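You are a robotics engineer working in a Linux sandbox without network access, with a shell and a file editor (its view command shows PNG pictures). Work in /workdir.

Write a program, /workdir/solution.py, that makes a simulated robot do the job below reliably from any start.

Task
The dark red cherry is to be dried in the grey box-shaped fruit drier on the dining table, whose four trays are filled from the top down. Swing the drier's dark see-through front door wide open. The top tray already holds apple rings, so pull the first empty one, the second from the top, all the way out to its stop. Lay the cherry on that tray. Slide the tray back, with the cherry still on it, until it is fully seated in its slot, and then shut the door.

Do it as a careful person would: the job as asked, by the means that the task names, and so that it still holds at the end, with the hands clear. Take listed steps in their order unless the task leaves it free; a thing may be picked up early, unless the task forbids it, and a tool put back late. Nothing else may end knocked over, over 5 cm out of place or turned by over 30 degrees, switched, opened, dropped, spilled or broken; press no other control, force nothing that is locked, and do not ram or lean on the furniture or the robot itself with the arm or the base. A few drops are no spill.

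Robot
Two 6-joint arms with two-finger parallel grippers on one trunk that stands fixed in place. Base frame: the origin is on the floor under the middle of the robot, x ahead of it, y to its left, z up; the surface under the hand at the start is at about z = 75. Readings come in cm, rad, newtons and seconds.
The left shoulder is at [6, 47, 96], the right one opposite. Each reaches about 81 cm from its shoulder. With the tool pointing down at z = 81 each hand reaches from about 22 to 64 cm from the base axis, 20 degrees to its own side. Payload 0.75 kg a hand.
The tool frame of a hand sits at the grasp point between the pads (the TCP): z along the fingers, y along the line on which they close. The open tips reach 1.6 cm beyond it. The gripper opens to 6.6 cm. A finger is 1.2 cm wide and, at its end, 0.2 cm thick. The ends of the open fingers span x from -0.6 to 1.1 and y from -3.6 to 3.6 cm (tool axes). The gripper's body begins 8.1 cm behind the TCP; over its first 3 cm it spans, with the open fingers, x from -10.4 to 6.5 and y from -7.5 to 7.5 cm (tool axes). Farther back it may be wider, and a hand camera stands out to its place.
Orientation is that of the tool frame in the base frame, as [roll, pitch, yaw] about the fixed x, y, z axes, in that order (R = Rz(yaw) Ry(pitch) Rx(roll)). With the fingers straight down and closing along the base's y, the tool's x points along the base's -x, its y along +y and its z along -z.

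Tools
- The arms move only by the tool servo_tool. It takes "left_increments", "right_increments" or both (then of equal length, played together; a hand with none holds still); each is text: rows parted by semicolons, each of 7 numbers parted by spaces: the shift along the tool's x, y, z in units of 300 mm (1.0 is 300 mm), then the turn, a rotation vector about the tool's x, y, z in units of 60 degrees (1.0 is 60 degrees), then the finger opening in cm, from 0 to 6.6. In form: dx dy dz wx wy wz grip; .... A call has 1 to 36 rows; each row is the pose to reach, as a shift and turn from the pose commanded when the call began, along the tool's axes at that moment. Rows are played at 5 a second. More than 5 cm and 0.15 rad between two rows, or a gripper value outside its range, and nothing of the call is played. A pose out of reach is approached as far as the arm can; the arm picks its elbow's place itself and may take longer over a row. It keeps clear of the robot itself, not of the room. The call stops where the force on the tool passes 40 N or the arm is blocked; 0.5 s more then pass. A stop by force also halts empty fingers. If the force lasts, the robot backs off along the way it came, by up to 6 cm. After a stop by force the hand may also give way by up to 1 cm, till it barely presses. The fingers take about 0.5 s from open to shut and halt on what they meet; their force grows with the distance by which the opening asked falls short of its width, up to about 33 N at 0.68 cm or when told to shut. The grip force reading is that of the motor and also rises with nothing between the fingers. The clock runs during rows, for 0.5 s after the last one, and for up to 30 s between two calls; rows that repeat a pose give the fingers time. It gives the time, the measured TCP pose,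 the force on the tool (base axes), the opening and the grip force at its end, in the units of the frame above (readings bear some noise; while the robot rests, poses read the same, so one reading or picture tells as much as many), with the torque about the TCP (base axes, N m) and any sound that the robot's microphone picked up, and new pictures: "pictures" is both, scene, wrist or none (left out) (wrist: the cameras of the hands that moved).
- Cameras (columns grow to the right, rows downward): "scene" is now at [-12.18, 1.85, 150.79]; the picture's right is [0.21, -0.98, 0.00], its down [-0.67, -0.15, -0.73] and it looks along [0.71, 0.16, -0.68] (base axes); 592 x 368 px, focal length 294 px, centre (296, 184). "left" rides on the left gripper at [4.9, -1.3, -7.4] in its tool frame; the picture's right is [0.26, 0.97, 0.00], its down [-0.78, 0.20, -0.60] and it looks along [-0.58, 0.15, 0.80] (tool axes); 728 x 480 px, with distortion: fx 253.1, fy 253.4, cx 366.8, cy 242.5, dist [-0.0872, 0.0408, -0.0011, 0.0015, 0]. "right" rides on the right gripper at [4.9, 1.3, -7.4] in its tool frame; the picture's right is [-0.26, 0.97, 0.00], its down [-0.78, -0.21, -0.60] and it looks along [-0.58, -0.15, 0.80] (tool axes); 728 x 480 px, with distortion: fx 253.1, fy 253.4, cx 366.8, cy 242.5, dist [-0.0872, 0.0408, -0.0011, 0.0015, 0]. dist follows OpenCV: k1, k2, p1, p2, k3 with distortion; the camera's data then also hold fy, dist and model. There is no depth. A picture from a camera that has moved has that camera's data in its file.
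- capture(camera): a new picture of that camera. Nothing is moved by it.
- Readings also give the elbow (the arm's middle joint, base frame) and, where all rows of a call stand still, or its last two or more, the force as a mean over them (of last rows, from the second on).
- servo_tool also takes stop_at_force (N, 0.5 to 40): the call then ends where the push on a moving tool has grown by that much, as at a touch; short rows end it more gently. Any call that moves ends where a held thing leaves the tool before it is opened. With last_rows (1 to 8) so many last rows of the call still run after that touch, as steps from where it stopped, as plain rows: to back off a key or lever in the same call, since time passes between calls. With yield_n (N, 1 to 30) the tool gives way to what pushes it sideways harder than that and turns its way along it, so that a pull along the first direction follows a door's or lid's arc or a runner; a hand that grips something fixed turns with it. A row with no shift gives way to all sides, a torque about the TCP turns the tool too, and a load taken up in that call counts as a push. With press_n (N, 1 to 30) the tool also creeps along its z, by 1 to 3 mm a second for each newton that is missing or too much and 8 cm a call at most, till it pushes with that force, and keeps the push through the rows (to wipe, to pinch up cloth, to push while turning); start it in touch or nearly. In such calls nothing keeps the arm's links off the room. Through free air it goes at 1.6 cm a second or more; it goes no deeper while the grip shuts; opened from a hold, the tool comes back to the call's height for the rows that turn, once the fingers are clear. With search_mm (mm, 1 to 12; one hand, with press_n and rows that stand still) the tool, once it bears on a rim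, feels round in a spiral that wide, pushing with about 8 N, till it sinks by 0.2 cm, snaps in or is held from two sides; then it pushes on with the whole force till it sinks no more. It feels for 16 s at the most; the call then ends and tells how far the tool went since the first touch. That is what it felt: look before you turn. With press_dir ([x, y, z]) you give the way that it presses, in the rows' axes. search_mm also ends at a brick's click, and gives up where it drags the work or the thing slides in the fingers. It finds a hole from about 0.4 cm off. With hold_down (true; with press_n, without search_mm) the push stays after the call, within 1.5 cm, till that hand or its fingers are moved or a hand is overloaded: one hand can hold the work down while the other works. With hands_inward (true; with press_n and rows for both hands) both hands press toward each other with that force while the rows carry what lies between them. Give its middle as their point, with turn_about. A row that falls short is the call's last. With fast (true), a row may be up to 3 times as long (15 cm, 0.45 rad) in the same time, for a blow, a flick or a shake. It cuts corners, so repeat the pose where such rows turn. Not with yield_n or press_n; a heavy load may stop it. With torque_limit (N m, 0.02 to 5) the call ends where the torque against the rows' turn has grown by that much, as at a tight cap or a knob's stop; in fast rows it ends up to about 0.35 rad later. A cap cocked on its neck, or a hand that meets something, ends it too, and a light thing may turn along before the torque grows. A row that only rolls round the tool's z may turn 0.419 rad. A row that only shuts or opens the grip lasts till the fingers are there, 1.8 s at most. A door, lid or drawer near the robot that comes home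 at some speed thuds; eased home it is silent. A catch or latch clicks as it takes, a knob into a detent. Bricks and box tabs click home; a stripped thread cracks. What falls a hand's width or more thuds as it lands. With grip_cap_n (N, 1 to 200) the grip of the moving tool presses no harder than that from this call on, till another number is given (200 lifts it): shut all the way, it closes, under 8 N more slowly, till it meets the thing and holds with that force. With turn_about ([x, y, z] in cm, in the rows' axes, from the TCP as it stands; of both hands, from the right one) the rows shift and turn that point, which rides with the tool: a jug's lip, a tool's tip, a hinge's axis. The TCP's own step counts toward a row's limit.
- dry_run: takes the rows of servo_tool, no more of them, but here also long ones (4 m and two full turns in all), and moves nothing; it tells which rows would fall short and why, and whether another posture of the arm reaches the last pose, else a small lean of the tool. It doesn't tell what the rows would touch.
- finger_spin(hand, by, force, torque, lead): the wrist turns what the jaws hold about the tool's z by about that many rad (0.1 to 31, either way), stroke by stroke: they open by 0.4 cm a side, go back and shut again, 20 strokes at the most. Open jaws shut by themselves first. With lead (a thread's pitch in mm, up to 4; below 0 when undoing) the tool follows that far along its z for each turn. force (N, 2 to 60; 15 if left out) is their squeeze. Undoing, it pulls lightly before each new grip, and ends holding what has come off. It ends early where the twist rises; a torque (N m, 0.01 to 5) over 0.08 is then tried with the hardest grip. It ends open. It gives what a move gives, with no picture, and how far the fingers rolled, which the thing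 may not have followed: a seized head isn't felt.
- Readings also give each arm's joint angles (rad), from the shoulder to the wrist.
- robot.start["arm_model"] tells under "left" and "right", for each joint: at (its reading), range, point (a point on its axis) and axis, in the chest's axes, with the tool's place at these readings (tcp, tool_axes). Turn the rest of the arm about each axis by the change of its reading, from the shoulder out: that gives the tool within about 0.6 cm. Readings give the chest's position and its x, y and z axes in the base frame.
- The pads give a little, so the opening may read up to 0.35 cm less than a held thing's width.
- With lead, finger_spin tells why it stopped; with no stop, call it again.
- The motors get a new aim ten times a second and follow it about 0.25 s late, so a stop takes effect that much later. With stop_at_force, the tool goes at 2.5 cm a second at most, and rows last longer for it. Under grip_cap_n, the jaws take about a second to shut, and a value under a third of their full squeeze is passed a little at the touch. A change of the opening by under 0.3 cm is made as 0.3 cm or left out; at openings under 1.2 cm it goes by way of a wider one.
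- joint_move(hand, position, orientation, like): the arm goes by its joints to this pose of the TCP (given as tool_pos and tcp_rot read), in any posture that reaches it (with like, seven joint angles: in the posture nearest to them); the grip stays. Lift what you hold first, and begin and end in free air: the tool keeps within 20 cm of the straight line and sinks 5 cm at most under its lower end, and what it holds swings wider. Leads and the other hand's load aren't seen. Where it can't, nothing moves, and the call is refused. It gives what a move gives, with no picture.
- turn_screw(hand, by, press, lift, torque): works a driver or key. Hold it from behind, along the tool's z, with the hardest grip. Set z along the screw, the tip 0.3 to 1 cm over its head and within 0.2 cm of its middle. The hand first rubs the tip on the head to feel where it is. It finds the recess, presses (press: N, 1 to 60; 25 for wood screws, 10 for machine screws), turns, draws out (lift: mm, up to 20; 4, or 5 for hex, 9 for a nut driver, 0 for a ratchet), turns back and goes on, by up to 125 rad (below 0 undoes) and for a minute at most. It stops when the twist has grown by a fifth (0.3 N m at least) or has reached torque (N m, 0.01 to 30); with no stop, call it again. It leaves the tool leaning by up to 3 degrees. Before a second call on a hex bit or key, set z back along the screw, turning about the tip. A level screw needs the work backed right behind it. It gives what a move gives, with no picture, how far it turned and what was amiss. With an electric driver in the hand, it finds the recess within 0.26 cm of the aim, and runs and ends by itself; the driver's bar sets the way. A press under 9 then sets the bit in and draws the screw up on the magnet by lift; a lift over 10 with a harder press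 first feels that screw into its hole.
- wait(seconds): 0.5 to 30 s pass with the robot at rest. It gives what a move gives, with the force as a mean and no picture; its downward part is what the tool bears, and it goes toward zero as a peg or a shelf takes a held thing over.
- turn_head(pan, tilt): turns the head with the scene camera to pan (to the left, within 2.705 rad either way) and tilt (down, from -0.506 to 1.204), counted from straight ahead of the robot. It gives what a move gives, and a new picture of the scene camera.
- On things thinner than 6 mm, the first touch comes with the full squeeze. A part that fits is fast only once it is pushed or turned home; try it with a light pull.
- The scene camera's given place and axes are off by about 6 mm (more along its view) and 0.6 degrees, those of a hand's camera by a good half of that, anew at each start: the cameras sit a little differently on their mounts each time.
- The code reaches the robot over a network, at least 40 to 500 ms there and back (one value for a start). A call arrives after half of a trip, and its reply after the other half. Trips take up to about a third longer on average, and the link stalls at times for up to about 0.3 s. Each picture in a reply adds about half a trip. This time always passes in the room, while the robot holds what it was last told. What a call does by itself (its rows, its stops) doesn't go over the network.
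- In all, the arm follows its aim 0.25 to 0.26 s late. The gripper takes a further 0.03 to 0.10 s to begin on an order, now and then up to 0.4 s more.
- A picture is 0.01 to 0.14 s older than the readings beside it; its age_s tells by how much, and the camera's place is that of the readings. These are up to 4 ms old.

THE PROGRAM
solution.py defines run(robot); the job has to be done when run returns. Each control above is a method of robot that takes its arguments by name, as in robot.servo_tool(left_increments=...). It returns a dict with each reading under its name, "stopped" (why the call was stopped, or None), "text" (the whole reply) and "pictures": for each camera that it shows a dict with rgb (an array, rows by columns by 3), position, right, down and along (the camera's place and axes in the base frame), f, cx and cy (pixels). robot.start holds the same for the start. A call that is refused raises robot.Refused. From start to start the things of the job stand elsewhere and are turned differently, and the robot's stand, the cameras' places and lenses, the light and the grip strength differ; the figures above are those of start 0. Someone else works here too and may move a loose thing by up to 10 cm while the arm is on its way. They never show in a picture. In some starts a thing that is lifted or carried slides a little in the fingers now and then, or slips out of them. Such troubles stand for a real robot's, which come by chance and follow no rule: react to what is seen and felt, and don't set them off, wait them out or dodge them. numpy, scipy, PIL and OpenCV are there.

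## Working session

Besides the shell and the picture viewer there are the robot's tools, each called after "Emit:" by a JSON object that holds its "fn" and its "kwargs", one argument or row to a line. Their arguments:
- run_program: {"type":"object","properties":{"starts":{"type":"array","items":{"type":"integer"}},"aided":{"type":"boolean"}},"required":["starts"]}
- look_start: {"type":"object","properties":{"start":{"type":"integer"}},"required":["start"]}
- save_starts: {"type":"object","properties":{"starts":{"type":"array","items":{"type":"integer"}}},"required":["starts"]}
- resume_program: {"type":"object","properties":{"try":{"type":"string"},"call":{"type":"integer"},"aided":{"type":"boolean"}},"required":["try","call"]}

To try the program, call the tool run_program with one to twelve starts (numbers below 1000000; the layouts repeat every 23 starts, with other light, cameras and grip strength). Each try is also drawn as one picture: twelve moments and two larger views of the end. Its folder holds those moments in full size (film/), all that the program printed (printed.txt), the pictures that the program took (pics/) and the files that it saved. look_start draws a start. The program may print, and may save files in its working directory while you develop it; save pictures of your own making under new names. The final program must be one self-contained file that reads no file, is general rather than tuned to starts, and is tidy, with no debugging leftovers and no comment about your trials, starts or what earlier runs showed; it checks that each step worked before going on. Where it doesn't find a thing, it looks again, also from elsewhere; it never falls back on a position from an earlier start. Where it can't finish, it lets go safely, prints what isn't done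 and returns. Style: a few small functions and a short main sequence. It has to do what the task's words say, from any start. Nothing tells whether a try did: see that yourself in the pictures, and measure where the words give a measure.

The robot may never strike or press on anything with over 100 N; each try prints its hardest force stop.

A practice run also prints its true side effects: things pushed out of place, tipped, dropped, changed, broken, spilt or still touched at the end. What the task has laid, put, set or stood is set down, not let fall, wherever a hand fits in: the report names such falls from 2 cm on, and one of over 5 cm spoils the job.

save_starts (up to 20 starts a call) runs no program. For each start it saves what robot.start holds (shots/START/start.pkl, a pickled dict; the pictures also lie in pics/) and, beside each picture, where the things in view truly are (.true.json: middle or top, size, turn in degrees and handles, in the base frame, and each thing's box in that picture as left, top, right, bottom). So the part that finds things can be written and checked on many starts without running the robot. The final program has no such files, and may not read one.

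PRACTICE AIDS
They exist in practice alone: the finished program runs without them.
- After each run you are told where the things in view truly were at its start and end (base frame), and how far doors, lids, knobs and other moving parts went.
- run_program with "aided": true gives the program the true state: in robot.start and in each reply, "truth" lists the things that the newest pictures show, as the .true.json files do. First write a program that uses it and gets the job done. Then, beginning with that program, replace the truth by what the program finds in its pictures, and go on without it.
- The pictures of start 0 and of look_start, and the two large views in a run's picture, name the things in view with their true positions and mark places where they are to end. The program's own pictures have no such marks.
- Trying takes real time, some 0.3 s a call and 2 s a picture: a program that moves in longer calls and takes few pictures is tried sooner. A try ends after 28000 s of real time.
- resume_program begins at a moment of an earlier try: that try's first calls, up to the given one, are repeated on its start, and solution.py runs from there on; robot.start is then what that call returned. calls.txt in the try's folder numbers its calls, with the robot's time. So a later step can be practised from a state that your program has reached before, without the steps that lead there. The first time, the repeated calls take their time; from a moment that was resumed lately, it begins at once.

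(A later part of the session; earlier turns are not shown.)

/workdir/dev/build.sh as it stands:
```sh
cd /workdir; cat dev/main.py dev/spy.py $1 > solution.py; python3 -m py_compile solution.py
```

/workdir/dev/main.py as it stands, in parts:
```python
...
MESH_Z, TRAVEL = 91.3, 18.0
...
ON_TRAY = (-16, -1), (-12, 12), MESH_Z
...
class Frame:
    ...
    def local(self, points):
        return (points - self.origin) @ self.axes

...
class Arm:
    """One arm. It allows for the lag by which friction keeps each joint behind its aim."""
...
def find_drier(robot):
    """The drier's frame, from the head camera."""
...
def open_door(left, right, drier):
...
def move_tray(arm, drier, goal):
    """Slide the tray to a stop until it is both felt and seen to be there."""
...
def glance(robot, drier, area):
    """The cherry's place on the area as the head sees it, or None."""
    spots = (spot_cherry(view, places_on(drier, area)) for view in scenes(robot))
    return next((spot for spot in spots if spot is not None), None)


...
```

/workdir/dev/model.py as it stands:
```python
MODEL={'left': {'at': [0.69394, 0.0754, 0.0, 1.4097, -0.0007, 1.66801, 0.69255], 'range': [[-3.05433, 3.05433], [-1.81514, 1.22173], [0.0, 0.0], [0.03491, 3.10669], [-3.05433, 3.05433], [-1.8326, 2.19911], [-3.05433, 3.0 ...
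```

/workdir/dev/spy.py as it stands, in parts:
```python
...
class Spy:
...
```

View /workdir/dev/chk25.png

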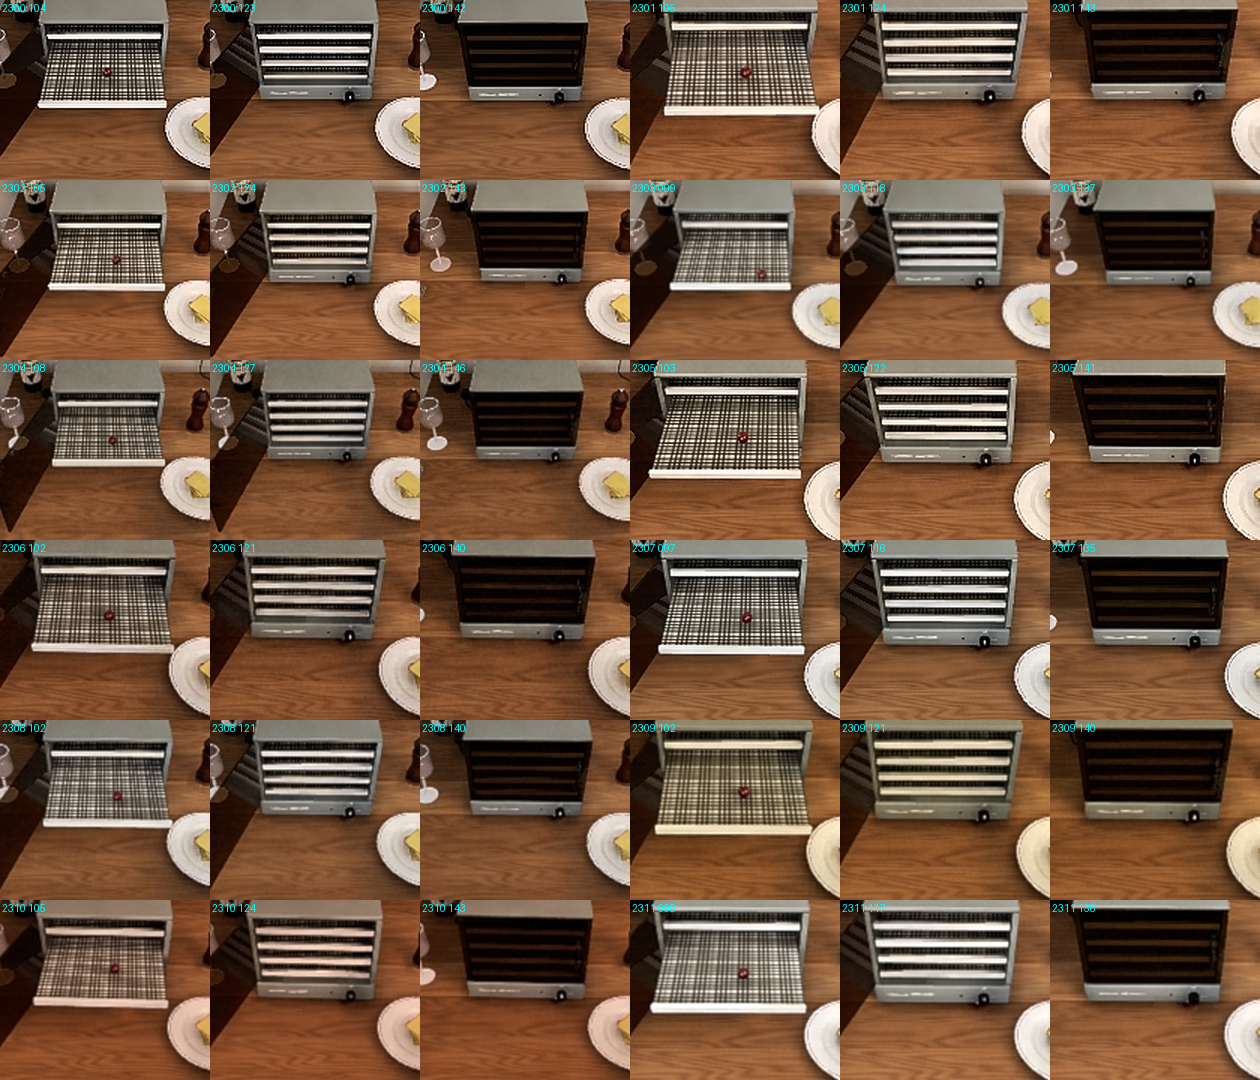

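Emit:
{"fn": "run_program", "kwargs": {
  "starts": [2312,2313,2314,2315,2316,2317,2318,2319,2320,2321,2322]
}}

```text
start 2312: the program ran to its end; ended at 286 s after 109 calls; force stops 0; side effects: none; picture: runs/026_start2312/film.png
truly, at the start (base frame, cm): fruit drier door middle [58.3, 2.8, 91.2], turned to 0.2 degrees (shut 0.0, open 110.0); cherry middle [48.3, -5.9, 76.0], turned -100.0 degrees; raclette cheese slice middle [47.0, -23.0, 77.7], turned -48.0 degrees; raclette cheese slice middle [47.0, -23.0, 77.1], turned -62.0 degrees; raclette cheese slice middle [47.0, -23.0, 76.5], turned -76.0 degrees; raclette cheese slice middle [47.0, -23.0, 75.9], turned -90.0 degrees; cheese plate middle [47.0, -23.0, 75.9], turned -90.0 degrees; fruit drier heat dial middle [57.0, -6.0, 78.2], turned to 0.0 degrees (shut 0.0, open 200.0)
truly, at the end (base frame, cm): fruit drier door middle [58.3, 2.8, 91.2], turned to 0.0 degrees (shut 0.0, open 110.0); fruit drier upper tray middle [71.1, 3.0, 91.2], slid to 0.0 (shut 0.0, open 18.0); fruit drier upper tray top [72.9, 3.0, 91.3], turned 90.0 degrees; bread roll middle [44.0, -40.5, 77.3]; fork middle [47.0, 35.5, 75.1], turned -90.0 degrees; raclette cheese slice middle [47.0, -23.0, 77.7], turned -48.0 degrees; fork middle [46.0, -49.5, 75.1], turned -90.0 degrees; raclette cheese slice middle [47.0, -23.0, 77.1], turned -62.0 degrees; raclette cheese slice middle [47.0, -23.0, 76.5], turned -76.0 degrees; bread roll middle [55.0, -40.5, 77.3]; raclette cheese slice middle [47.0, -23.0, 75.9], turned -90.0 degrees; cheese plate middle [47.0, -23.0, 75.9], turned -90.0 degrees
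truly, parts that move: fruit drier door turns from 0 (shut) to 110 (open) degrees: 0.2 at the start, -0 to 105.6 on the way, 0 at the end; fruit drier heat dial turns from 0 (shut) to 200 (open) degrees: 0 at the start, 0 to 0 on the way, 0 at the end; pepper mill head turns from 0 (shut) to 360 (open) degrees: -0 at the start, -0 to -0 on the way, -0 at the end; fruit drier upper tray slides from 0 (shut) to 180 (open) mm: 0.4 at the start, -0 to 180 on the way, 0 at the end; fruit drier top tray slides from 0 (shut) to 180 (open) mm: 0.5 at the start, -0 to 0.5 on the way, 0 at the end; fruit drier lower tray slides from 0 (shut) to 180 (open) mm: 0.2 at the start, 0.2 to 0.2 on the way, 0.2 at the end; fruit drier bottom tray slides from 0 (shut) to 180 (open) mm: 0 at the start, 0 to 0 on the way, 0 at the end
Done: the cherry is on the second tray, and tray and door are shut.

start 2313: the program ran to its end; ended at 313 s after 109 calls; force stops 0; side effects: none; picture: runs/026_start2313/film.png
truly, at the start (base frame, cm): fruit drier door middle [53.3, 7.8, 91.2], turned to 0.2 degrees (shut 0.0, open 110.0); cherry middle [27.5, -10.0, 76.0], turned 124.0 degrees; raclette cheese slice middle [42.0, -18.0, 77.7], turned -48.0 degrees; raclette cheese slice middle [42.0, -18.0, 77.1], turned -62.0 degrees; raclette cheese slice middle [42.0, -18.0, 76.5], turned -76.0 degrees; raclette cheese slice middle [42.0, -18.0, 75.9], turned -90.0 degrees; cheese plate middle [42.0, -18.0, 75.9], turned -90.0 degrees; fruit drier heat dial middle [52.0, -1.0, 78.2], turned to 0.0 degrees (shut 0.0, open 200.0); bread roll middle [39.0, -35.5, 77.3]; fork middle [42.0, 40.5, 75.1], turned -90.0 degrees; wine glass middle [61.0, 37.0, 83.2],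 turned -90.0 degrees
truly, at the end (base frame, cm): fruit drier door middle [53.3, 7.7, 91.2], turned to 0.0 degrees (shut 0.0, open 110.0); fruit drier upper tray middle [66.2, 8.0, 91.2], slid to 0.0 (shut 0.0, open 18.0); fruit drier upper tray top [68.0, 8.0, 91.3], turned 90.0 degrees; bread roll middle [39.0, -35.5, 77.3]; fork middle [42.0, 40.5, 75.1], turned -90.0 degrees; fork middle [41.0, -44.5, 75.1], turned -90.0 degrees; bread roll middle [50.0, -35.5, 77.3]; wine glass middle [61.0, 37.0, 83.2], turned -90.0 degrees; dinner plate middle [41.0, -60.0, 75.9], turned -90.0 degrees; raclette cheese slice middle [42.0, -18.0, 77.7], turned -48.0 degrees; raclette cheese slice middle [42.0, -18.0, 77.1], turned -62.0 degrees; raclette cheese slice middle [42.0, -18.0, 76.5], turned -76.0 degrees; raclette cheese slice middle [42.0, -18.0, 75.9], turned -90.0 degrees; cheese plate middle [42.0, -18.0, 75.9], turned -90.0 degrees
truly, parts that move: fruit drier door turns from 0 (shut) to 110 (open) degrees: 0.2 at the start, -0 to 108.5 on the way, 0 at the end; fruit drier heat dial turns from 0 (shut) to 200 (open) degrees: 0 at the start, 0 to 0 on the way, 0 at the end; pepper mill head turns from 0 (shut) to 360 (open) degrees: -0 at the start, -0 to -0 on the way, -0 at the end; fruit drier upper tray slides from 0 (shut) to 180 (open) mm: 0.4 at the start, 0 to 180 on the way, 0 at the end; fruit drier top tray slides from 0 (shut) to 180 (open) mm: 0.5 at the start, -0 to 0.5 on the way, 0 at the end; fruit drier lower tray slides from 0 (shut) to 180 (open) mm: 0.2 at the start, 0.2 to 0.2 on the way, 0.2 at the end; fruit drier bottom tray slides from 0 (shut) to 180 (open) mm: 0 at the start, 0 to 0 on the way, 0 at the end
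Done: the cherry is on the second tray, and tray and door are shut.

start 2314: the program ran to its end; ended at 273 s after 109 calls; force stops 0; side effects: none; picture: runs/026_start2314/film.png
truly, at the start (base frame, cm): fruit drier door middle [53.3, 7.8, 91.2], turned to 0.2 degrees (shut 0.0, open 110.0); cherry middle [28.7, -3.0, 76.0], turned 167.0 degrees; raclette cheese slice middle [42.0, -18.0, 77.7], turned -48.0 degrees; raclette cheese slice middle [42.0, -18.0, 77.1], turned -62.0 degrees; raclette cheese slice middle [42.0, -18.0, 76.5], turned -76.0 degrees; raclette cheese slice middle [42.0, -18.0, 75.9], turned -90.0 degrees; cheese plate middle [42.0, -18.0, 75.9], turned -90.0 degrees; fruit drier heat dial middle [51.9, -1.0, 78.2], turned to 0.0 degrees (shut 0.0, open 200.0); bread roll middle [39.0, -35.5, 77.3]; fork middle [42.0, 40.5, 75.1], turned -90.0 degrees; wine glass middle [61.0, 37.0, 83.2], turned -90.0 degrees
truly, at the end (base frame, cm): fruit drier door middle [53.3, 7.8, 91.2], turned to 0.0 degrees (shut 0.0, open 110.0); fruit drier upper tray middle [66.2, 8.0, 91.2], slid to 0.0 (shut 0.0, open 18.0); fruit drier upper tray top [68.0, 8.0, 91.3], turned 90.0 degrees; bread roll middle [39.0, -35.5, 77.3]; fork middle [41.0, -44.5, 75.1], turned -90.0 degrees; fork middle [42.0, 40.5, 75.1], turned -90.0 degrees; bread roll middle [50.0, -35.5, 77.3]; raclette cheese slice middle [42.0, -18.0, 77.7], turned -48.0 degrees; wine glass middle [61.0, 37.0, 83.2], turned -90.0 degrees; dinner plate middle [41.0, -60.0, 75.9], turned -90.0 degrees; raclette cheese slice middle [42.0, -18.0, 77.1], turned -62.0 degrees; raclette cheese slice middle [42.0, -18.0, 76.5], turned -76.0 degrees; raclette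 cheese slice middle [42.0, -18.0, 75.9], turned -90.0 degrees; cheese plate middle [42.0, -18.0, 75.9], turned -90.0 degrees
truly, parts that move: fruit drier door turns from 0 (shut) to 110 (open) degrees: 0.2 at the start, -0 to 106.7 on the way, 0 at the end; fruit drier heat dial turns from 0 (shut) to 200 (open) degrees: 0 at the start, 0 to 0 on the way, 0 at the end; pepper mill head turns from 0 (shut) to 360 (open) degrees: -0 at the start, -0 to -0 on the way, -0 at the end; fruit drier upper tray slides from 0 (shut) to 180 (open) mm: 0.4 at the start, -0 to 180 on the way, 0 at the end; fruit drier top tray slides from 0 (shut) to 180 (open) mm: 0.5 at the start, -0 to 0.5 on the way, 0 at the end; fruit drier lower tray slides from 0 (shut) to 180 (open) mm: 0.2 at the start, 0.2 to 0.2 on the way, 0.2 at the end; fruit drier bottom tray slides from 0 (shut) to 180 (open) mm: 0 at the start, 0 to 0 on the way, 0 at the end
Done: the cherry is on the second tray, and tray and door are shut.

start 2315: the program ran to its end; ended at 315 s after 109 calls; force stops 1, the hardest at 40 N; side effects: none; picture: runs/026_start2315/film.png
truly, at the start (base frame, cm): fruit drier door middle [58.3, 2.8, 91.2], turned to 0.2 degrees (shut 0.0, open 110.0); cherry middle [35.3, 1.8, 76.0], turned -99.0 degrees; raclette cheese slice middle [47.0, -23.0, 77.7], turned -48.0 degrees; raclette cheese slice middle [47.0, -23.0, 77.1], turned -62.0 degrees; raclette cheese slice middle [47.0, -23.0, 76.5], turned -76.0 degrees; raclette cheese slice middle [47.0, -23.0, 75.9], turned -90.0 degrees; cheese plate middle [47.0, -23.0, 75.9], turned -90.0 degrees; fruit drier heat dial middle [56.9, -6.0, 78.2], turned to 0.0 degrees (shut 0.0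, open 200.0); fork middle [47.0, 35.5, 75.1], turned -90.0 degrees
truly, at the end (base frame, cm): fruit drier door middle [58.3, 2.8, 91.2], turned to 0.0 degrees (shut 0.0, open 110.0); fruit drier upper tray middle [71.1, 3.0, 91.2], slid to 0.0 (shut 0.0, open 18.0); fruit drier upper tray top [72.9, 3.0, 91.3], turned 90.0 degrees; bread roll middle [44.0, -40.5, 77.3]; fork middle [47.0, 35.5, 75.1], turned -90.0 degrees; raclette cheese slice middle [47.0, -23.0, 77.7], turned -48.0 degrees; fork middle [46.0, -49.5, 75.1], turned -90.0 degrees; raclette cheese slice middle [47.0, -23.0, 77.1], turned -62.0 degrees; raclette cheese slice middle [47.0, -23.0, 76.5], turned -76.0 degrees; bread roll middle [55.0, -40.5, 77.3]; raclette cheese slice middle [47.0, -23.0, 75.9], turned -90.0 degrees; cheese plate middle [47.0, -23.0, 75.9], turned -90.0 degrees
truly, parts that move: fruit drier door turns from 0 (shut) to 110 (open) degrees: 0.2 at the start, 0 to 106.8 on the way, 0 at the end; fruit drier heat dial turns from 0 (shut) to 200 (open) degrees: 0 at the start, 0 to 0 on the way, 0 at the end; pepper mill head turns from 0 (shut) to 360 (open) degrees: -0 at the start, -0 to -0 on the way, -0 at the end; fruit drier upper tray slides from 0 (shut) to 180 (open) mm: 0.4 at the start, -0 to 180 on the way, 0 at the end; fruit drier top tray slides from 0 (shut) to 180 (open) mm: 0.5 at the start, -0 to 0.5 on the way, 0 at the end; fruit drier lower tray slides from 0 (shut) to 180 (open) mm: 0.2 at the start, 0.2 to 0.2 on the way, 0.2 at the end; fruit drier bottom tray slides from 0 (shut) to 180 (open) mm: 0 at the start, 0 to 0 on the way, 0 at the end
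Done: the cherry is on the second tray, and tray and door are shut.

start 2316: the program ran to its end; ended at 291 s after 109 calls; force stops 0; side effects: none; picture: runs/026_start2316/film.png
truly, at the start (base frame, cm): fruit drier door middle [53.3, -2.2, 91.2], turned to 0.2 degrees (shut 0.0, open 110.0); cherry middle [42.9, -3.2, 76.0], turned -38.0 degrees; raclette cheese slice middle [42.0, -28.0, 77.7], turned -48.0 degrees; raclette cheese slice middle [42.0, -28.0, 77.1], turned -62.0 degrees; fruit drier heat dial middle [52.0, -11.0, 78.2], turned to 0.0 degrees (shut 0.0, open 200.0); raclette cheese slice middle [42.0, -28.0, 76.5], turned -76.0 degrees; raclette cheese slice middle [42.0, -28.0, 75.9], turned -90.0 degrees; cheese plate middle [42.0, -28.0, 75.9], turned -90.0 degrees
truly, at the end (base frame, cm): fruit drier door middle [53.3, -2.2, 91.2], turned to 0.0 degrees (shut 0.0, open 110.0); fruit drier upper tray middle [66.1, -2.0, 91.2], slid to 0.0 (shut 0.0, open 18.0); fruit drier upper tray top [67.9, -2.0, 91.3], turned 90.0 degrees; bread roll middle [39.0, -45.5, 77.3]; raclette cheese slice middle [42.0, -28.0, 77.7], turned -48.0 degrees; raclette cheese slice middle [42.0, -28.0, 77.1], turned -62.0 degrees; raclette cheese slice middle [42.0, -28.0, 76.5], turned -76.0 degrees; raclette cheese slice middle [42.0, -28.0, 75.9], turned -90.0 degrees; cheese plate middle [42.0, -28.0, 75.9], turned -90.0 degrees; fork middle [42.0, 30.5, 75.1], turned -90.0 degrees; bread roll middle [50.0, -45.5, 77.3]; fork middle [41.0, -54.5, 75.1], turned -90.0 degrees; wine glass middle [61.0, 27.0, 83.2], turned -90.0 degrees
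truly, parts that move: fruit drier door turns from 0 (shut) to 110 (open) degrees: 0.2 at the start, -0 to 109.1 on the way, 0 at the end; fruit drier heat dial turns from 0 (shut) to 200 (open) degrees: 0 at the start, 0 to 0 on the way, 0 at the end; pepper mill head turns from 0 (shut) to 360 (open) degrees: -0 at the start, -0 to -0 on the way, -0 at the end; fruit drier upper tray slides from 0 (shut) to 180 (open) mm: 0.4 at the start, -0 to 180 on the way, 0 at the end; fruit drier top tray slides from 0 (shut) to 180 (open) mm: 0.5 at the start, -0 to 0.5 on the way, 0 at the end; fruit drier lower tray slides from 0 (shut) to 180 (open) mm: 0.2 at the start, 0.2 to 0.2 on the way, 0.2 at the end; fruit drier bottom tray slides from 0 (shut) to 180 (open) mm: 0 at the start, 0 to 0 on the way, 0 at the end
Done: the cherry is on the second tray, and tray and door are shut.

start 2317: the program ran to its end; ended at 288 s after 109 calls; force stops 0; side effects: none; picture: runs/026_start2317/film.png
truly, at the start (base frame, cm): fruit drier door middle [58.3, 2.8, 91.2], turned to 0.2 degrees (shut 0.0, open 110.0); cherry middle [34.8, -7.9, 76.0], turned -116.0 degrees; raclette cheese slice middle [47.0, -23.0, 77.7], turned -48.0 degrees; raclette cheese slice middle [47.0, -23.0, 77.1], turned -62.0 degrees; raclette cheese slice middle [47.0, -23.0, 76.5], turned -76.0 degrees; raclette cheese slice middle [47.0, -23.0, 75.9], turned -90.0 degrees; cheese plate middle [47.0, -23.0, 75.9], turned -90.0 degrees; fruit drier heat dial middle [57.0, -6.0, 78.2], turned to 0.0 degrees (shut 0.0, open 200.0); bread roll middle [44.0, -40.5, 77.3]
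truly, at the end (base frame, cm): fruit drier door middle [58.3, 2.9, 91.2], turned to 0.0 degrees (shut 0.0, open 110.0); fruit drier upper tray middle [71.1, 3.0, 91.2], slid to 0.0 (shut 0.0, open 18.0); fruit drier upper tray top [72.9, 3.0, 91.3], turned 90.0 degrees; bread roll middle [44.0, -40.5, 77.3]; fork middle [47.0, 35.5, 75.1], turned -90.0 degrees; raclette cheese slice middle [47.0, -23.0, 77.7], turned -48.0 degrees; fork middle [46.0, -49.5, 75.1], turned -90.0 degrees; raclette cheese slice middle [47.0, -23.0, 77.1], turned -62.0 degrees; raclette cheese slice middle [47.0, -23.0, 76.5], turned -76.0 degrees; bread roll middle [55.0, -40.5, 77.3]; raclette cheese slice middle [47.0, -23.0, 75.9], turned -90.0 degrees; cheese plate middle [47.0, -23.0, 75.9], turned -90.0 degrees
truly, parts that move: fruit drier door turns from 0 (shut) to 110 (open) degrees: 0.2 at the start, -0 to 106 on the way, 0 at the end; fruit drier heat dial turns from 0 (shut) to 200 (open) degrees: 0 at the start, 0 to 0 on the way, 0 at the end; pepper mill head turns from 0 (shut) to 360 (open) degrees: -0 at the start, -0 to -0 on the way, -0 at the end; fruit drier upper tray slides from 0 (shut) to 180 (open) mm: 0.4 at the start, -0 to 180 on the way, 0 at the end; fruit drier top tray slides from 0 (shut) to 180 (open) mm: 0.5 at the start, 0.2 to 0.5 on the way, 0.2 at the end; fruit drier lower tray slides from 0 (shut) to 180 (open) mm: 0.2 at the start, 0.2 to 0.2 on the way, 0.2 at the end; fruit drier bottom tray slides from 0 (shut) to 180 (open) mm: 0 at the start, 0 to 0 on the way, 0 at the end
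Done: the cherry is on the second tray, and tray and door are shut.

start 2318: the program ran to its end; ended at 298 s after 109 calls; force stops 0; side effects: none; picture: runs/026_start2318/film.png
truly, at the start (base frame, cm): fruit drier door middle [53.3, 7.8, 91.2], turned to 0.2 degrees (shut 0.0, open 110.0); cherry middle [46.3, 2.8, 76.0], turned -143.0 degrees; raclette cheese slice middle [42.0, -18.0, 77.7], turned -48.0 degrees; raclette cheese slice middle [42.0, -18.0, 77.1], turned -62.0 degrees; raclette cheese slice middle [42.0, -18.0, 76.5], turned -76.0 degrees; raclette cheese slice middle [42.0, -18.0, 75.9], turned -90.0 degrees; cheese plate middle [42.0, -18.0, 75.9], turned -90.0 degrees; wine glass middle [61.0, 37.0, 83.2], turned -90.0 degrees; fork middle [42.0, 40.5, 75.1], turned -90.0 degrees; fruit drier heat dial middle [52.0, -1.0, 78.2], turned to 0.0 degrees (shut 0.0, open 200.0); bread roll middle [39.0, -35.5, 77.3]; fruit drier middle [68.0, 8.0, 88.1], turned -90.0 degrees
truly, at the end (base frame, cm): fruit drier door middle [53.2, 8.0, 91.2], turned to 0.0 degrees (shut 0.0, open 110.0); fruit drier upper tray middle [66.0, 8.1, 91.2], slid to 0.0 (shut 0.0, open 18.0); fruit drier upper tray top [67.8, 8.0, 91.3], turned 89.0 degrees; bread roll middle [39.0, -35.5, 77.3]; fork middle [42.0, 40.5, 75.1], turned -90.0 degrees; fork middle [41.0, -44.5, 75.1], turned -90.0 degrees; bread roll middle [50.0, -35.5, 77.3]; wine glass middle [61.0, 37.0, 83.2], turned -90.0 degrees; raclette cheese slice middle [42.0, -18.0, 77.7], turned -48.0 degrees; dinner plate middle [41.0, -60.0, 75.9], turned -90.0 degrees; raclette cheese slice middle [42.0, -18.0, 77.1], turned -62.0 degrees; raclette cheese slice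 middle [42.0, -18.0, 76.5], turned -76.0 degrees; raclette cheese slice middle [42.0, -18.0, 75.9], turned -90.0 degrees; cheese plate middle [42.0, -18.0, 75.9], turned -90.0 degrees
truly, parts that move: fruit drier door turns from 0 (shut) to 110 (open) degrees: 0.2 at the start, -0 to 110 on the way, 0 at the end; fruit drier heat dial turns from 0 (shut) to 200 (open) degrees: 0 at the start, 0 to 0 on the way, 0 at the end; pepper mill head turns from 0 (shut) to 360 (open) degrees: -0 at the start, -0 to -0 on the way, -0 at the end; fruit drier upper tray slides from 0 (shut) to 180 (open) mm: 0.4 at the start, 0 to 180 on the way, 0 at the end; fruit drier top tray slides from 0 (shut) to 180 (open) mm: 0.5 at the start, 0.4 to 0.5 on the way, 0.4 at the end; fruit drier lower tray slides from 0 (shut) to 180 (open) mm: 0.2 at the start, 0.2 to 0.2 on the way, 0.2 at the end; fruit drier bottom tray slides from 0 (shut) to 180 (open) mm: 0 at the start, 0 to 0 on the way, 0 at the end
Done: the cherry is on the second tray, and tray and door are shut.

start 2319: the program ran to its end; ended at 287 s after 111 calls; force stops 0; side effects: none; picture: runs/026_start2319/film.png
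truly, at the start (base frame, cm): fruit drier door middle [58.3, 2.8, 91.2], turned to 0.2 degrees (shut 0.0, open 110.0); cherry middle [37.8, -2.8, 76.0], turned 167.0 degrees; raclette cheese slice middle [47.0, -23.0, 77.7], turned -48.0 degrees; raclette cheese slice middle [47.0, -23.0, 77.1], turned -62.0 degrees; raclette cheese slice middle [47.0, -23.0, 76.5], turned -76.0 degrees; raclette cheese slice middle [47.0, -23.0, 75.9], turned -90.0 degrees; cheese plate middle [47.0, -23.0, 75.9], turned -90.0 degrees; fruit drier heat dial middle [56.9, -6.0, 78.2], turned to 0.0 degrees (shut 0.0, open 200.0)
truly, at the end (base frame, cm): fruit drier door middle [58.2, 2.9, 91.2], turned to -0.0 degrees (shut 0.0, open 110.0); fruit drier upper tray middle [71.1, 3.0, 91.2], slid to 0.0 (shut 0.0, open 18.0); fruit drier upper tray top [72.9, 3.0, 91.3], turned 89.0 degrees; bread roll middle [44.0, -40.5, 77.3]; fork middle [47.0, 35.5, 75.1], turned -90.0 degrees; fork middle [46.0, -49.5, 75.1], turned -90.0 degrees; raclette cheese slice middle [47.0, -23.0, 77.7], turned -48.0 degrees; raclette cheese slice middle [47.0, -23.0, 77.1], turned -62.0 degrees; bread roll middle [55.0, -40.5, 77.3]; raclette cheese slice middle [47.0, -23.0, 76.5], turned -76.0 degrees; raclette cheese slice middle [47.0, -23.0, 75.9], turned -90.0 degrees; cheese plate middle [47.0, -23.0, 75.9], turned -90.0 degrees
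truly, parts that move: fruit drier door turns from 0 (shut) to 110 (open) degrees: 0.2 at the start, -0 to 105 on the way, -0 at the end; fruit drier heat dial turns from 0 (shut) to 200 (open) degrees: 0 at the start, 0 to 0 on the way, 0 at the end; pepper mill head turns from 0 (shut) to 360 (open) degrees: -0 at the start, -0 to -0 on the way, -0 at the end; fruit drier upper tray slides from 0 (shut) to 180 (open) mm: 0.4 at the start, -0 to 180 on the way, 0 at the end; fruit drier top tray slides from 0 (shut) to 180 (open) mm: 0.5 at the start, -0 to 0.5 on the way, 0 at the end; fruit drier lower tray slides from 0 (shut) to 180 (open) mm: 0.2 at the start, 0.2 to 0.2 on the way, 0.2 at the end; fruit drier bottom tray slides from 0 (shut) to 180 (open) mm: 0 at the start, 0 to 0 on the way, 0 at the end
Done: the cherry is on the second tray, and tray and door are shut.

start 2320: the program ran to its end; ended at 279 s after 109 calls; force stops 0; side effects: none; picture: runs/026_start2320/film.png
truly, at the start (base frame, cm): fruit drier door middle [53.3, 7.8, 91.2], turned to 0.2 degrees (shut 0.0, open 110.0); cherry middle [24.0, 0.0, 76.0], turned -111.0 degrees; raclette cheese slice middle [42.0, -18.0, 77.7], turned -48.0 degrees; raclette cheese slice middle [42.0, -18.0, 77.1], turned -62.0 degrees; raclette cheese slice middle [42.0, -18.0, 76.5], turned -76.0 degrees; raclette cheese slice middle [42.0, -18.0, 75.9], turned -90.0 degrees; cheese plate middle [42.0, -18.0, 75.9], turned -90.0 degrees; fruit drier heat dial middle [52.0, -1.0, 78.2], turned to 0.0 degrees (shut 0.0, open 200.0); bread roll middle [39.0, -35.5, 77.3]; fork middle [42.0, 40.5, 75.1], turned -90.0 degrees
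truly, at the end (base frame, cm): fruit drier door middle [53.2, 7.9, 91.2], turned to 0.0 degrees (shut 0.0, open 110.0); fruit drier upper tray middle [66.1, 8.0, 91.2], slid to 0.0 (shut 0.0, open 18.0); fruit drier upper tray top [67.9, 8.0, 91.3], turned 90.0 degrees; bread roll middle [39.0, -35.5, 77.3]; fork middle [42.0, 40.5, 75.1], turned -90.0 degrees; fork middle [41.0, -44.5, 75.1], turned -90.0 degrees; bread roll middle [50.0, -35.5, 77.3]; wine glass middle [61.0, 37.0, 83.2], turned -90.0 degrees; raclette cheese slice middle [42.0, -18.0, 77.7], turned -48.0 degrees; raclette cheese slice middle [42.0, -18.0, 77.1], turned -62.0 degrees; dinner plate middle [41.0, -60.0, 75.9], turned -90.0 degrees; raclette cheese slice middle [42.0, -18.0, 76.5], turned -76.0 degrees; raclette cheese slice middle [42.0, -18.0, 75.9], turned -90.0 degrees; cheese plate middle [42.0, -18.0, 75.9], turned -90.0 degrees
truly, parts that move: fruit drier door turns from 0 (shut) to 110 (open) degrees: 0.2 at the start, 0 to 107.5 on the way, 0 at the end; fruit drier heat dial turns from 0 (shut) to 200 (open) degrees: 0 at the start, 0 to 0 on the way, 0 at the end; pepper mill head turns from 0 (shut) to 360 (open) degrees: -0 at the start, -0 to -0 on the way, -0 at the end; fruit drier upper tray slides from 0 (shut) to 180 (open) mm: 0.4 at the start, -0 to 180 on the way, 0 at the end; fruit drier top tray slides from 0 (shut) to 180 (open) mm: 0.5 at the start, -0 to 0.5 on the way, 0 at the end; fruit drier lower tray slides from 0 (shut) to 180 (open) mm: 0.2 at the start, 0.2 to 0.2 on the way, 0.2 at the end; fruit drier bottom tray slides from 0 (shut) to 180 (open) mm: 0 at the start, 0 to 0 on the way, 0 at the end
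Done: the cherry is on the second tray, and tray and door are shut.

start 2321: the program ran to its end; ended at 272 s after 109 calls; force stops 0; side effects: none; picture: runs/026_start2321/film.png
truly, at the start (base frame, cm): fruit drier door middle [53.3, -2.2, 91.2], turned to 0.2 degrees (shut 0.0, open 110.0); cherry middle [40.0, -7.2, 76.0], turned -147.0 degrees; raclette cheese slice middle [42.0, -28.0, 77.7], turned -48.0 degrees; raclette cheese slice middle [42.0, -28.0, 77.1], turned -62.0 degrees; raclette cheese slice middle [42.0, -28.0, 76.5], turned -76.0 degrees; raclette cheese slice middle [42.0, -28.0, 75.9], turned -90.0 degrees; cheese plate middle [42.0, -28.0, 75.9], turned -90.0 degrees; fruit drier heat dial middle [52.0, -11.0, 78.2], turned to 0.0 degrees (shut 0.0, open 200.0); fork middle [42.0, 30.5, 75.1], turned -90.0 degrees; bread roll middle [39.0, -45.5, 77.3]
truly, at the end (base frame, cm): fruit drier door middle [53.3, -2.1, 91.2], turned to 0.0 degrees (shut 0.0, open 110.0); fruit drier upper tray middle [66.1, -2.0, 91.2], slid to 0.0 (shut 0.0, open 18.0); fruit drier upper tray top [67.9, -2.0, 91.3], turned 90.0 degrees; bread roll middle [39.0, -45.5, 77.3]; raclette cheese slice middle [42.0, -28.0, 77.7], turned -48.0 degrees; raclette cheese slice middle [42.0, -28.0, 77.1], turned -62.0 degrees; raclette cheese slice middle [42.0, -28.0, 76.5], turned -76.0 degrees; raclette cheese slice middle [42.0, -28.0, 75.9], turned -90.0 degrees; cheese plate middle [42.0, -28.0, 75.9], turned -90.0 degrees; fork middle [42.0, 30.5, 75.1], turned -90.0 degrees; bread roll middle [50.0, -45.5, 77.3]; fork middle [41.0, -54.5, 75.1], turned -90.0 degrees; wine glass middle [61.0, 27.0, 83.2], turned -90.0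 degrees
truly, parts that move: fruit drier door turns from 0 (shut) to 110 (open) degrees: 0.2 at the start, 0 to 107.6 on the way, 0 at the end; fruit drier heat dial turns from 0 (shut) to 200 (open) degrees: 0 at the start, 0 to 0 on the way, 0 at the end; pepper mill head turns from 0 (shut) to 360 (open) degrees: -0 at the start, -0 to -0 on the way, -0 at the end; fruit drier upper tray slides from 0 (shut) to 180 (open) mm: 0.4 at the start, -0 to 180 on the way, 0 at the end; fruit drier top tray slides from 0 (shut) to 180 (open) mm: 0.5 at the start, -0 to 0.5 on the way, 0 at the end; fruit drier lower tray slides from 0 (shut) to 180 (open) mm: 0.2 at the start, 0.2 to 0.2 on the way, 0.2 at the end; fruit drier bottom tray slides from 0 (shut) to 180 (open) mm: 0 at the start, 0 to 0 on the way, 0 at the end; intercom call button slides from 0 (shut) to 2 (open) mm: -0 at the start, -0 to -0 on the way, -0 at the end
Done: the cherry is on the second tray, and tray and door are shut.

start 2322: the program ran to its end; ended at 277 s after 109 calls; force stops 0; side effects: none; picture: runs/026_start2322/film.png
truly, at the start (base frame, cm): fruit drier door middle [53.3, -2.2, 91.2], turned to 0.2 degrees (shut 0.0, open 110.0); cherry middle [25.1, -14.2, 76.0], turned 92.0 degrees; raclette cheese slice middle [42.0, -28.0, 77.7], turned -48.0 degrees; raclette cheese slice middle [42.0, -28.0, 77.1], turned -62.0 degrees; raclette cheese slice middle [42.0, -28.0, 76.5], turned -76.0 degrees; raclette cheese slice middle [42.0, -28.0, 75.9], turned -90.0 degrees; cheese plate middle [42.0, -28.0, 75.9], turned -90.0 degrees; fruit drier heat dial middle [51.9, -11.0, 78.2], turned to 0.0 degrees (shut 0.0, open 200.0); bread roll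 middle [39.0, -45.5, 77.3]; fork middle [42.0, 30.5, 75.1], turned -90.0 degrees
truly, at the end (base frame, cm): fruit drier door middle [53.3, -2.3, 91.2], turned to 0.0 degrees (shut 0.0, open 110.0); fruit drier upper tray middle [66.1, -2.1, 91.2], slid to 0.0 (shut 0.0, open 18.0); fruit drier upper tray top [67.9, -2.1, 91.3], turned 90.0 degrees; bread roll middle [39.0, -45.5, 77.3]; raclette cheese slice middle [42.0, -28.0, 77.7], turned -48.0 degrees; raclette cheese slice middle [42.0, -28.0, 77.1], turned -62.0 degrees; raclette cheese slice middle [42.0, -28.0, 76.5], turned -76.0 degrees; raclette cheese slice middle [42.0, -28.0, 75.9], turned -90.0 degrees; cheese plate middle [42.0, -28.0, 75.9], turned -90.0 degrees; fork middle [42.0, 30.5, 75.1], turned -90.0 degrees; bread roll middle [50.0, -45.5, 77.3]; fork middle [41.0, -54.5, 75.1], turned -90.0 degrees; wine glass middle [61.0, 27.0, 83.2], turned -90.0 degrees
truly, parts that move: fruit drier door turns from 0 (shut) to 110 (open) degrees: 0.2 at the start, -0 to 105.6 on the way, 0 at the end; fruit drier heat dial turns from 0 (shut) to 200 (open) degrees: 0 at the start, 0 to 0 on the way, 0 at the end; pepper mill head turns from 0 (shut) to 360 (open) degrees: -0 at the start, -0 to -0 on the way, -0 at the end; fruit drier upper tray slides from 0 (shut) to 180 (open) mm: 0.4 at the start, -0 to 180 on the way, 0 at the end; fruit drier top tray slides from 0 (shut) to 180 (open) mm: 0.5 at the start, -0 to 0.5 on the way, 0 at the end; fruit drier lower tray slides from 0 (shut) to 180 (open) mm: 0.2 at the start, 0.2 to 0.2 on the way, 0.2 at the end; fruit drier bottom tray slides from 0 (shut) to 180 (open) mm: 0 at the start, 0 to 0 on the way, 0 at the end
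Done: the cherry is on the second tray, and tray and door are shut.
```

```bash
cd /workdir; python3 dev/chk.py 'runs/026_*' dev/chk26.png; tail -2 runs/026_start2315/calls.txt; tail -2 runs/025_start2303/calls.txt; cat dev/model.py > dev/x4.py; cat >> dev/x4.py <<'E'

def run(robot):
    robot.start.setdefault("arm_model",MODEL)
    robot = Spy(robot)
    left, right = Arm(robot, "left"), Arm(robot, "right")
    drier = find_drier(robot)
    open_door(left, right, drier)
    move_tray(left, drier, TRAVEL)
    print("cherry, drier frame:", drier.local(glance(robot, drier, ON_TRAY)))
E
sh dev/build.sh dev/x4.py
```

```text
108 313.7 s servo_tool
109 315.1 s turn_head
110 278.3 s servo_tool
111 279.4 s turn_head
```

View /workdir/dev/chk26.png

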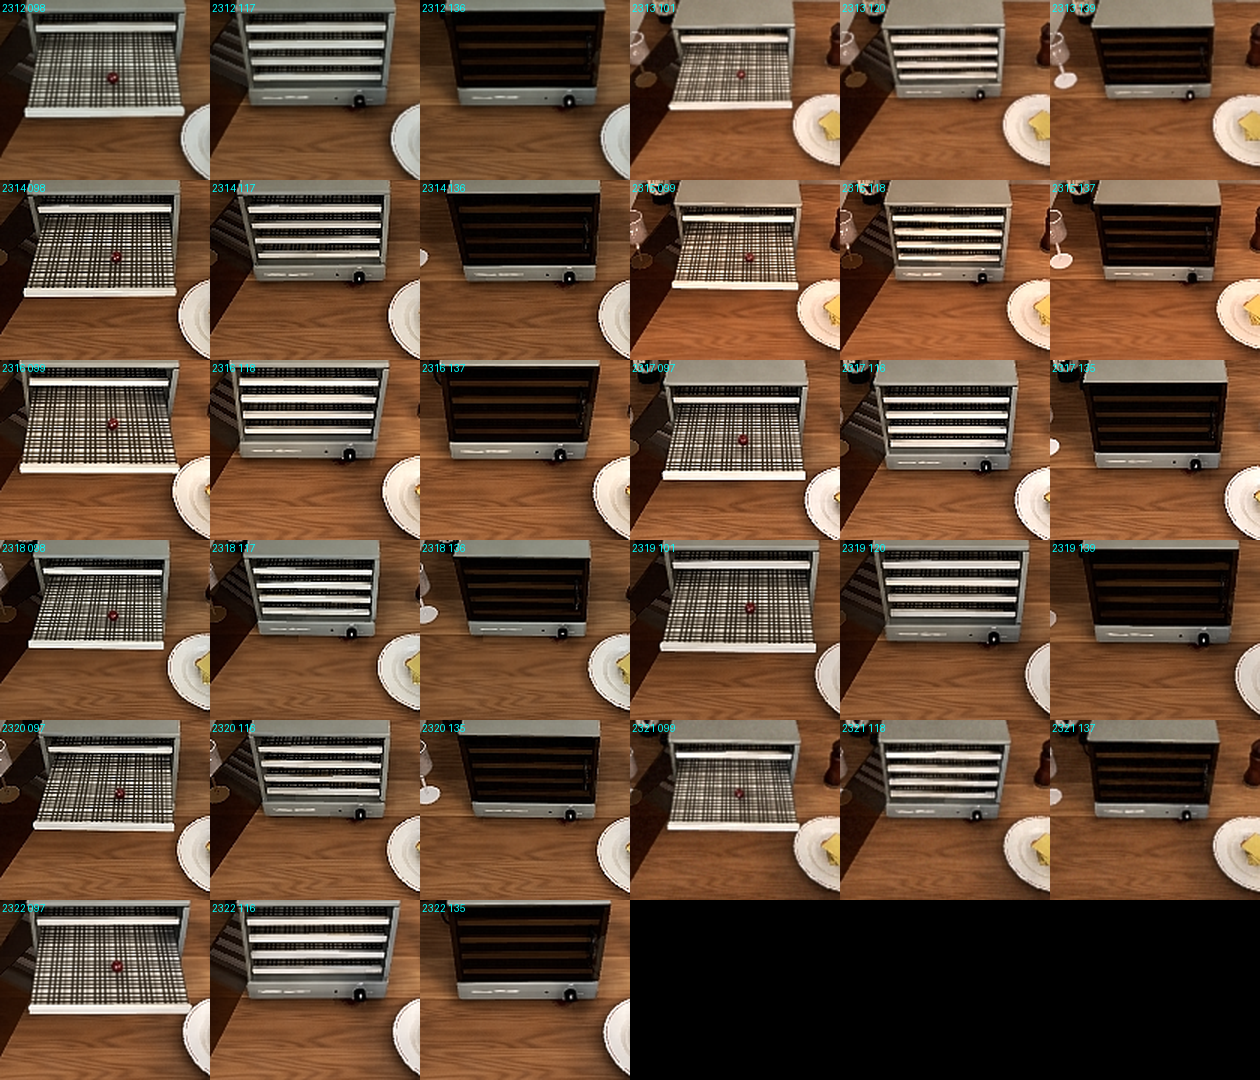

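Emit:
{"fn": "resume_program", "kwargs": {
  "try": "026_start2315",
  "call": 109
}}

```text
start 2315: the program ran to its end; ended at 453 s after 50 calls; force stops 1, the hardest at 40 N; side effects: none; picture: runs/027_start2315/film.png
truly, at the start (base frame, cm): fruit drier door middle [58.3, 2.8, 91.2], turned to 0.2 degrees (shut 0.0, open 110.0); cherry middle [35.3, 1.8, 76.0], turned -99.0 degrees; raclette cheese slice middle [47.0, -23.0, 77.7], turned -48.0 degrees; raclette cheese slice middle [47.0, -23.0, 77.1], turned -62.0 degrees; raclette cheese slice middle [47.0, -23.0, 76.5], turned -76.0 degrees; raclette cheese slice middle [47.0, -23.0, 75.9], turned -90.0 degrees; cheese plate middle [47.0, -23.0, 75.9], turned -90.0 degrees; fruit drier heat dial middle [56.9, -6.0, 78.2], turned to 0.0 degrees (shut 0.0, open 200.0); fork middle [47.0, 35.5, 75.1], turned -90.0 degrees
truly, at the end (base frame, cm): fruit drier door middle [43.6, 22.6, 91.2], turned to 107.5 degrees (shut 0.0, open 110.0); fruit drier upper tray middle [53.0, 3.3, 91.2], slid to 18.0 (shut 0.0, open 18.0); cherry middle [53.6, -3.6, 92.3], turned -112.0 degrees; fruit drier upper tray top [54.8, 3.2, 91.3], turned 89.0 degrees; bread roll middle [44.0, -40.5, 77.3]; fork middle [47.0, 35.5, 75.1], turned -90.0 degrees; raclette cheese slice middle [47.0, -23.0, 77.7], turned -48.0 degrees; fork middle [46.0, -49.5, 75.1], turned -90.0 degrees; raclette cheese slice middle [47.0, -23.0, 77.1], turned -62.0 degrees; raclette cheese slice middle [47.0, -23.0, 76.5], turned -76.0 degrees; bread roll middle [55.0, -40.5, 77.3]; raclette cheese slice middle [47.0, -23.0, 75.9], turned -90.0 degrees; cheese plate middle [47.0, -23.0, 75.9], turned -90.0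 degrees
truly, parts that move: fruit drier door turns from 0 (shut) to 110 (open) degrees: 0.2 at the start, 0 to 107.5 on the way, 107.5 at the end; fruit drier heat dial turns from 0 (shut) to 200 (open) degrees: 0 at the start, 0 to 0 on the way, 0 at the end; pepper mill head turns from 0 (shut) to 360 (open) degrees: -0 at the start, -0 to -0 on the way, -0 at the end; fruit drier upper tray slides from 0 (shut) to 180 (open) mm: 0 at the start, 0 to 180 on the way, 180 at the end; fruit drier top tray slides from 0 (shut) to 180 (open) mm: 0 at the start, 0 to 0 on the way, 0 at the end; fruit drier lower tray slides from 0 (shut) to 180 (open) mm: 0.2 at the start, 0.2 to 0.2 on the way, 0.2 at the end; fruit drier bottom tray slides from 0 (shut) to 180 (open) mm: 0 at the start, 0 to 0 on the way, 0 at the end
cherry, drier frame: [-4.5  -6.63 92.3 ]
```

Emit:
{"fn": "resume_program", "kwargs": {
  "try": "025_start2303",
  "call": 111
}}

```text
start 2303: the program ran to its end; ended at 399 s after 50 calls; force stops 0; side effects: none; picture: runs/028_start2303/film.png
truly, at the start (base frame, cm): fruit drier door middle [63.3, 7.8, 91.2], turned to 0.2 degrees (shut 0.0, open 110.0); cherry middle [36.7, -10.8, 76.0], turned -55.0 degrees; intercom call button middle [33.0, 86.8, 133.8], slid to -0.0 (shut 0.0, open 0.2); hall door lever middle [2.9, 81.6, 102.1], turned to -0.0 degrees (shut 0.0, open 40.0); raclette cheese slice middle [52.0, -18.0, 77.7], turned -48.0 degrees; raclette cheese slice middle [52.0, -18.0, 77.1], turned -62.0 degrees; raclette cheese slice middle [52.0, -18.0, 76.5], turned -76.0 degrees; raclette cheese slice middle [52.0, -18.0, 75.9], turned -90.0 degrees; cheese plate middle [52.0, -18.0, 75.9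], turned -90.0 degrees
truly, at the end (base frame, cm): fruit drier door middle [48.6, 27.4, 91.2], turned to 107.1 degrees (shut 0.0, open 110.0); fruit drier upper tray middle [58.0, 8.2, 91.2], slid to 18.0 (shut 0.0, open 18.0); cherry middle [50.1, 1.2, 92.3], turned -93.0 degrees; fruit drier upper tray top [59.8, 8.2, 91.3], turned 89.0 degrees; bread roll middle [49.0, -35.5, 77.3]; fork middle [52.0, 40.5, 75.1], turned -90.0 degrees; fork middle [51.0, -44.5, 75.1], turned -90.0 degrees
truly, parts that move: fruit drier door turns from 0 (shut) to 110 (open) degrees: 0.2 at the start, -0 to 107.9 on the way, 107.1 at the end; intercom call button slides from 0 (shut) to 2 (open) mm: -0 at the start, -0 to -0 on the way, -0 at the end; hall door lever turns from 0 (shut) to 40 (open) degrees: -0 at the start, -0 to -0 on the way, -0 at the end; fruit drier heat dial turns from 0 (shut) to 200 (open) degrees: 0 at the start, 0 to 0 on the way, 0 at the end; pepper mill head turns from 0 (shut) to 360 (open) degrees: -0 at the start, -0 to -0 on the way, -0 at the end; fruit drier upper tray slides from 0 (shut) to 180 (open) mm: 0 at the start, 0 to 180 on the way, 180 at the end; fruit drier top tray slides from 0 (shut) to 180 (open) mm: 0.5 at the start, 0.5 to 0.5 on the way, 0.5 at the end; fruit drier lower tray slides from 0 (shut) to 180 (open) mm: 0.2 at the start, 0.2 to 0.2 on the way, 0.2 at the end
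cherry, drier frame: [-13.    -6.88  92.3 ]
```

```bash
cd /workdir; cp dev/final_v1.py solution.py; md5sum solution.py runs/025_start2300/solution.py runs/026_start2322/solution.py; python3 -m py_compile solution.py && echo compiles; grep -nE "note\(|Spy|truth|open\(|pickle|MODEL" solution.py; grep -n "#" solution.py | cut -c1-130; tail -22 solution.py
```

```text
c133671a16485b96b8ca6519f42c273f  solution.py
c133671a16485b96b8ca6519f42c273f  runs/025_start2300/solution.py
c133671a16485b96b8ca6519f42c273f  runs/026_start2322/solution.py
compiles
13:# The drier in its own frame: x into it from the middle of its front, y to the left, z up
14:# from the floor.
16:HANDLE = (26.9, 2.4, 91.5)          # along the door from its hinge, out from it, height
17:HALFWAY, WIDE = 55.0, 106.0         # door angles: where the hands change over, and wide open
22:ON_TABLE = (-33, -2.5), (-40, 25), TABLE            # level areas: x range, y range, height
26:# The gripper in its tool frame, and where its open fingers are in the right hand's picture.
28:NEST = np.array([0.4, 0.0, 0.95])   # the cherry's place between the pads
41:# ---------------------------------------------------------------- geometry
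83:# ---------------------------------------------------------------- arms
96:        self.drier = None               # the drier's frame as this arm's readings have it
252:# ---------------------------------------------------------------- pictures
505:# ---------------------------------------------------------------- door
605:# ---------------------------------------------------------------- tray
641:# ---------------------------------------------------------------- cherry
706:                cherry = expected           # the fingers shade it
709:        if not back and arm.upthrust > in_air + 8:      # tips that bear on the table would not shut
                    arm.go(*waiting(arm, drier, height), step=1)
            arm.withdraw(max(arm.gap, 3.5))
            arm.park()


def run(robot):
    left, right, drier = Arm(robot, "left"), Arm(robot, "right"), None
    steps = [("open the door", lambda: open_door(left, right, drier)),
             ("lay the cherry on the pulled-out tray", lambda: load_tray(left, right, drier)),
             ("slide the tray back", lambda: stow_tray(left, right, drier)),
             ("shut the door", lambda: shut_door(left, right, drier))]
    try:
        left.park()
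        right.park()
        drier = find_drier(robot)
        while steps:
            steps[0][1]()
            steps.pop(0)
        print("Done: the cherry is on the second tray, and tray and door are shut.")
    except (Failed, robot.Refused) as reason:
        print(f"Not done: {', '.join(name for name, _ in steps)}; {reason}.")
        let_go(left, right, drier)
```

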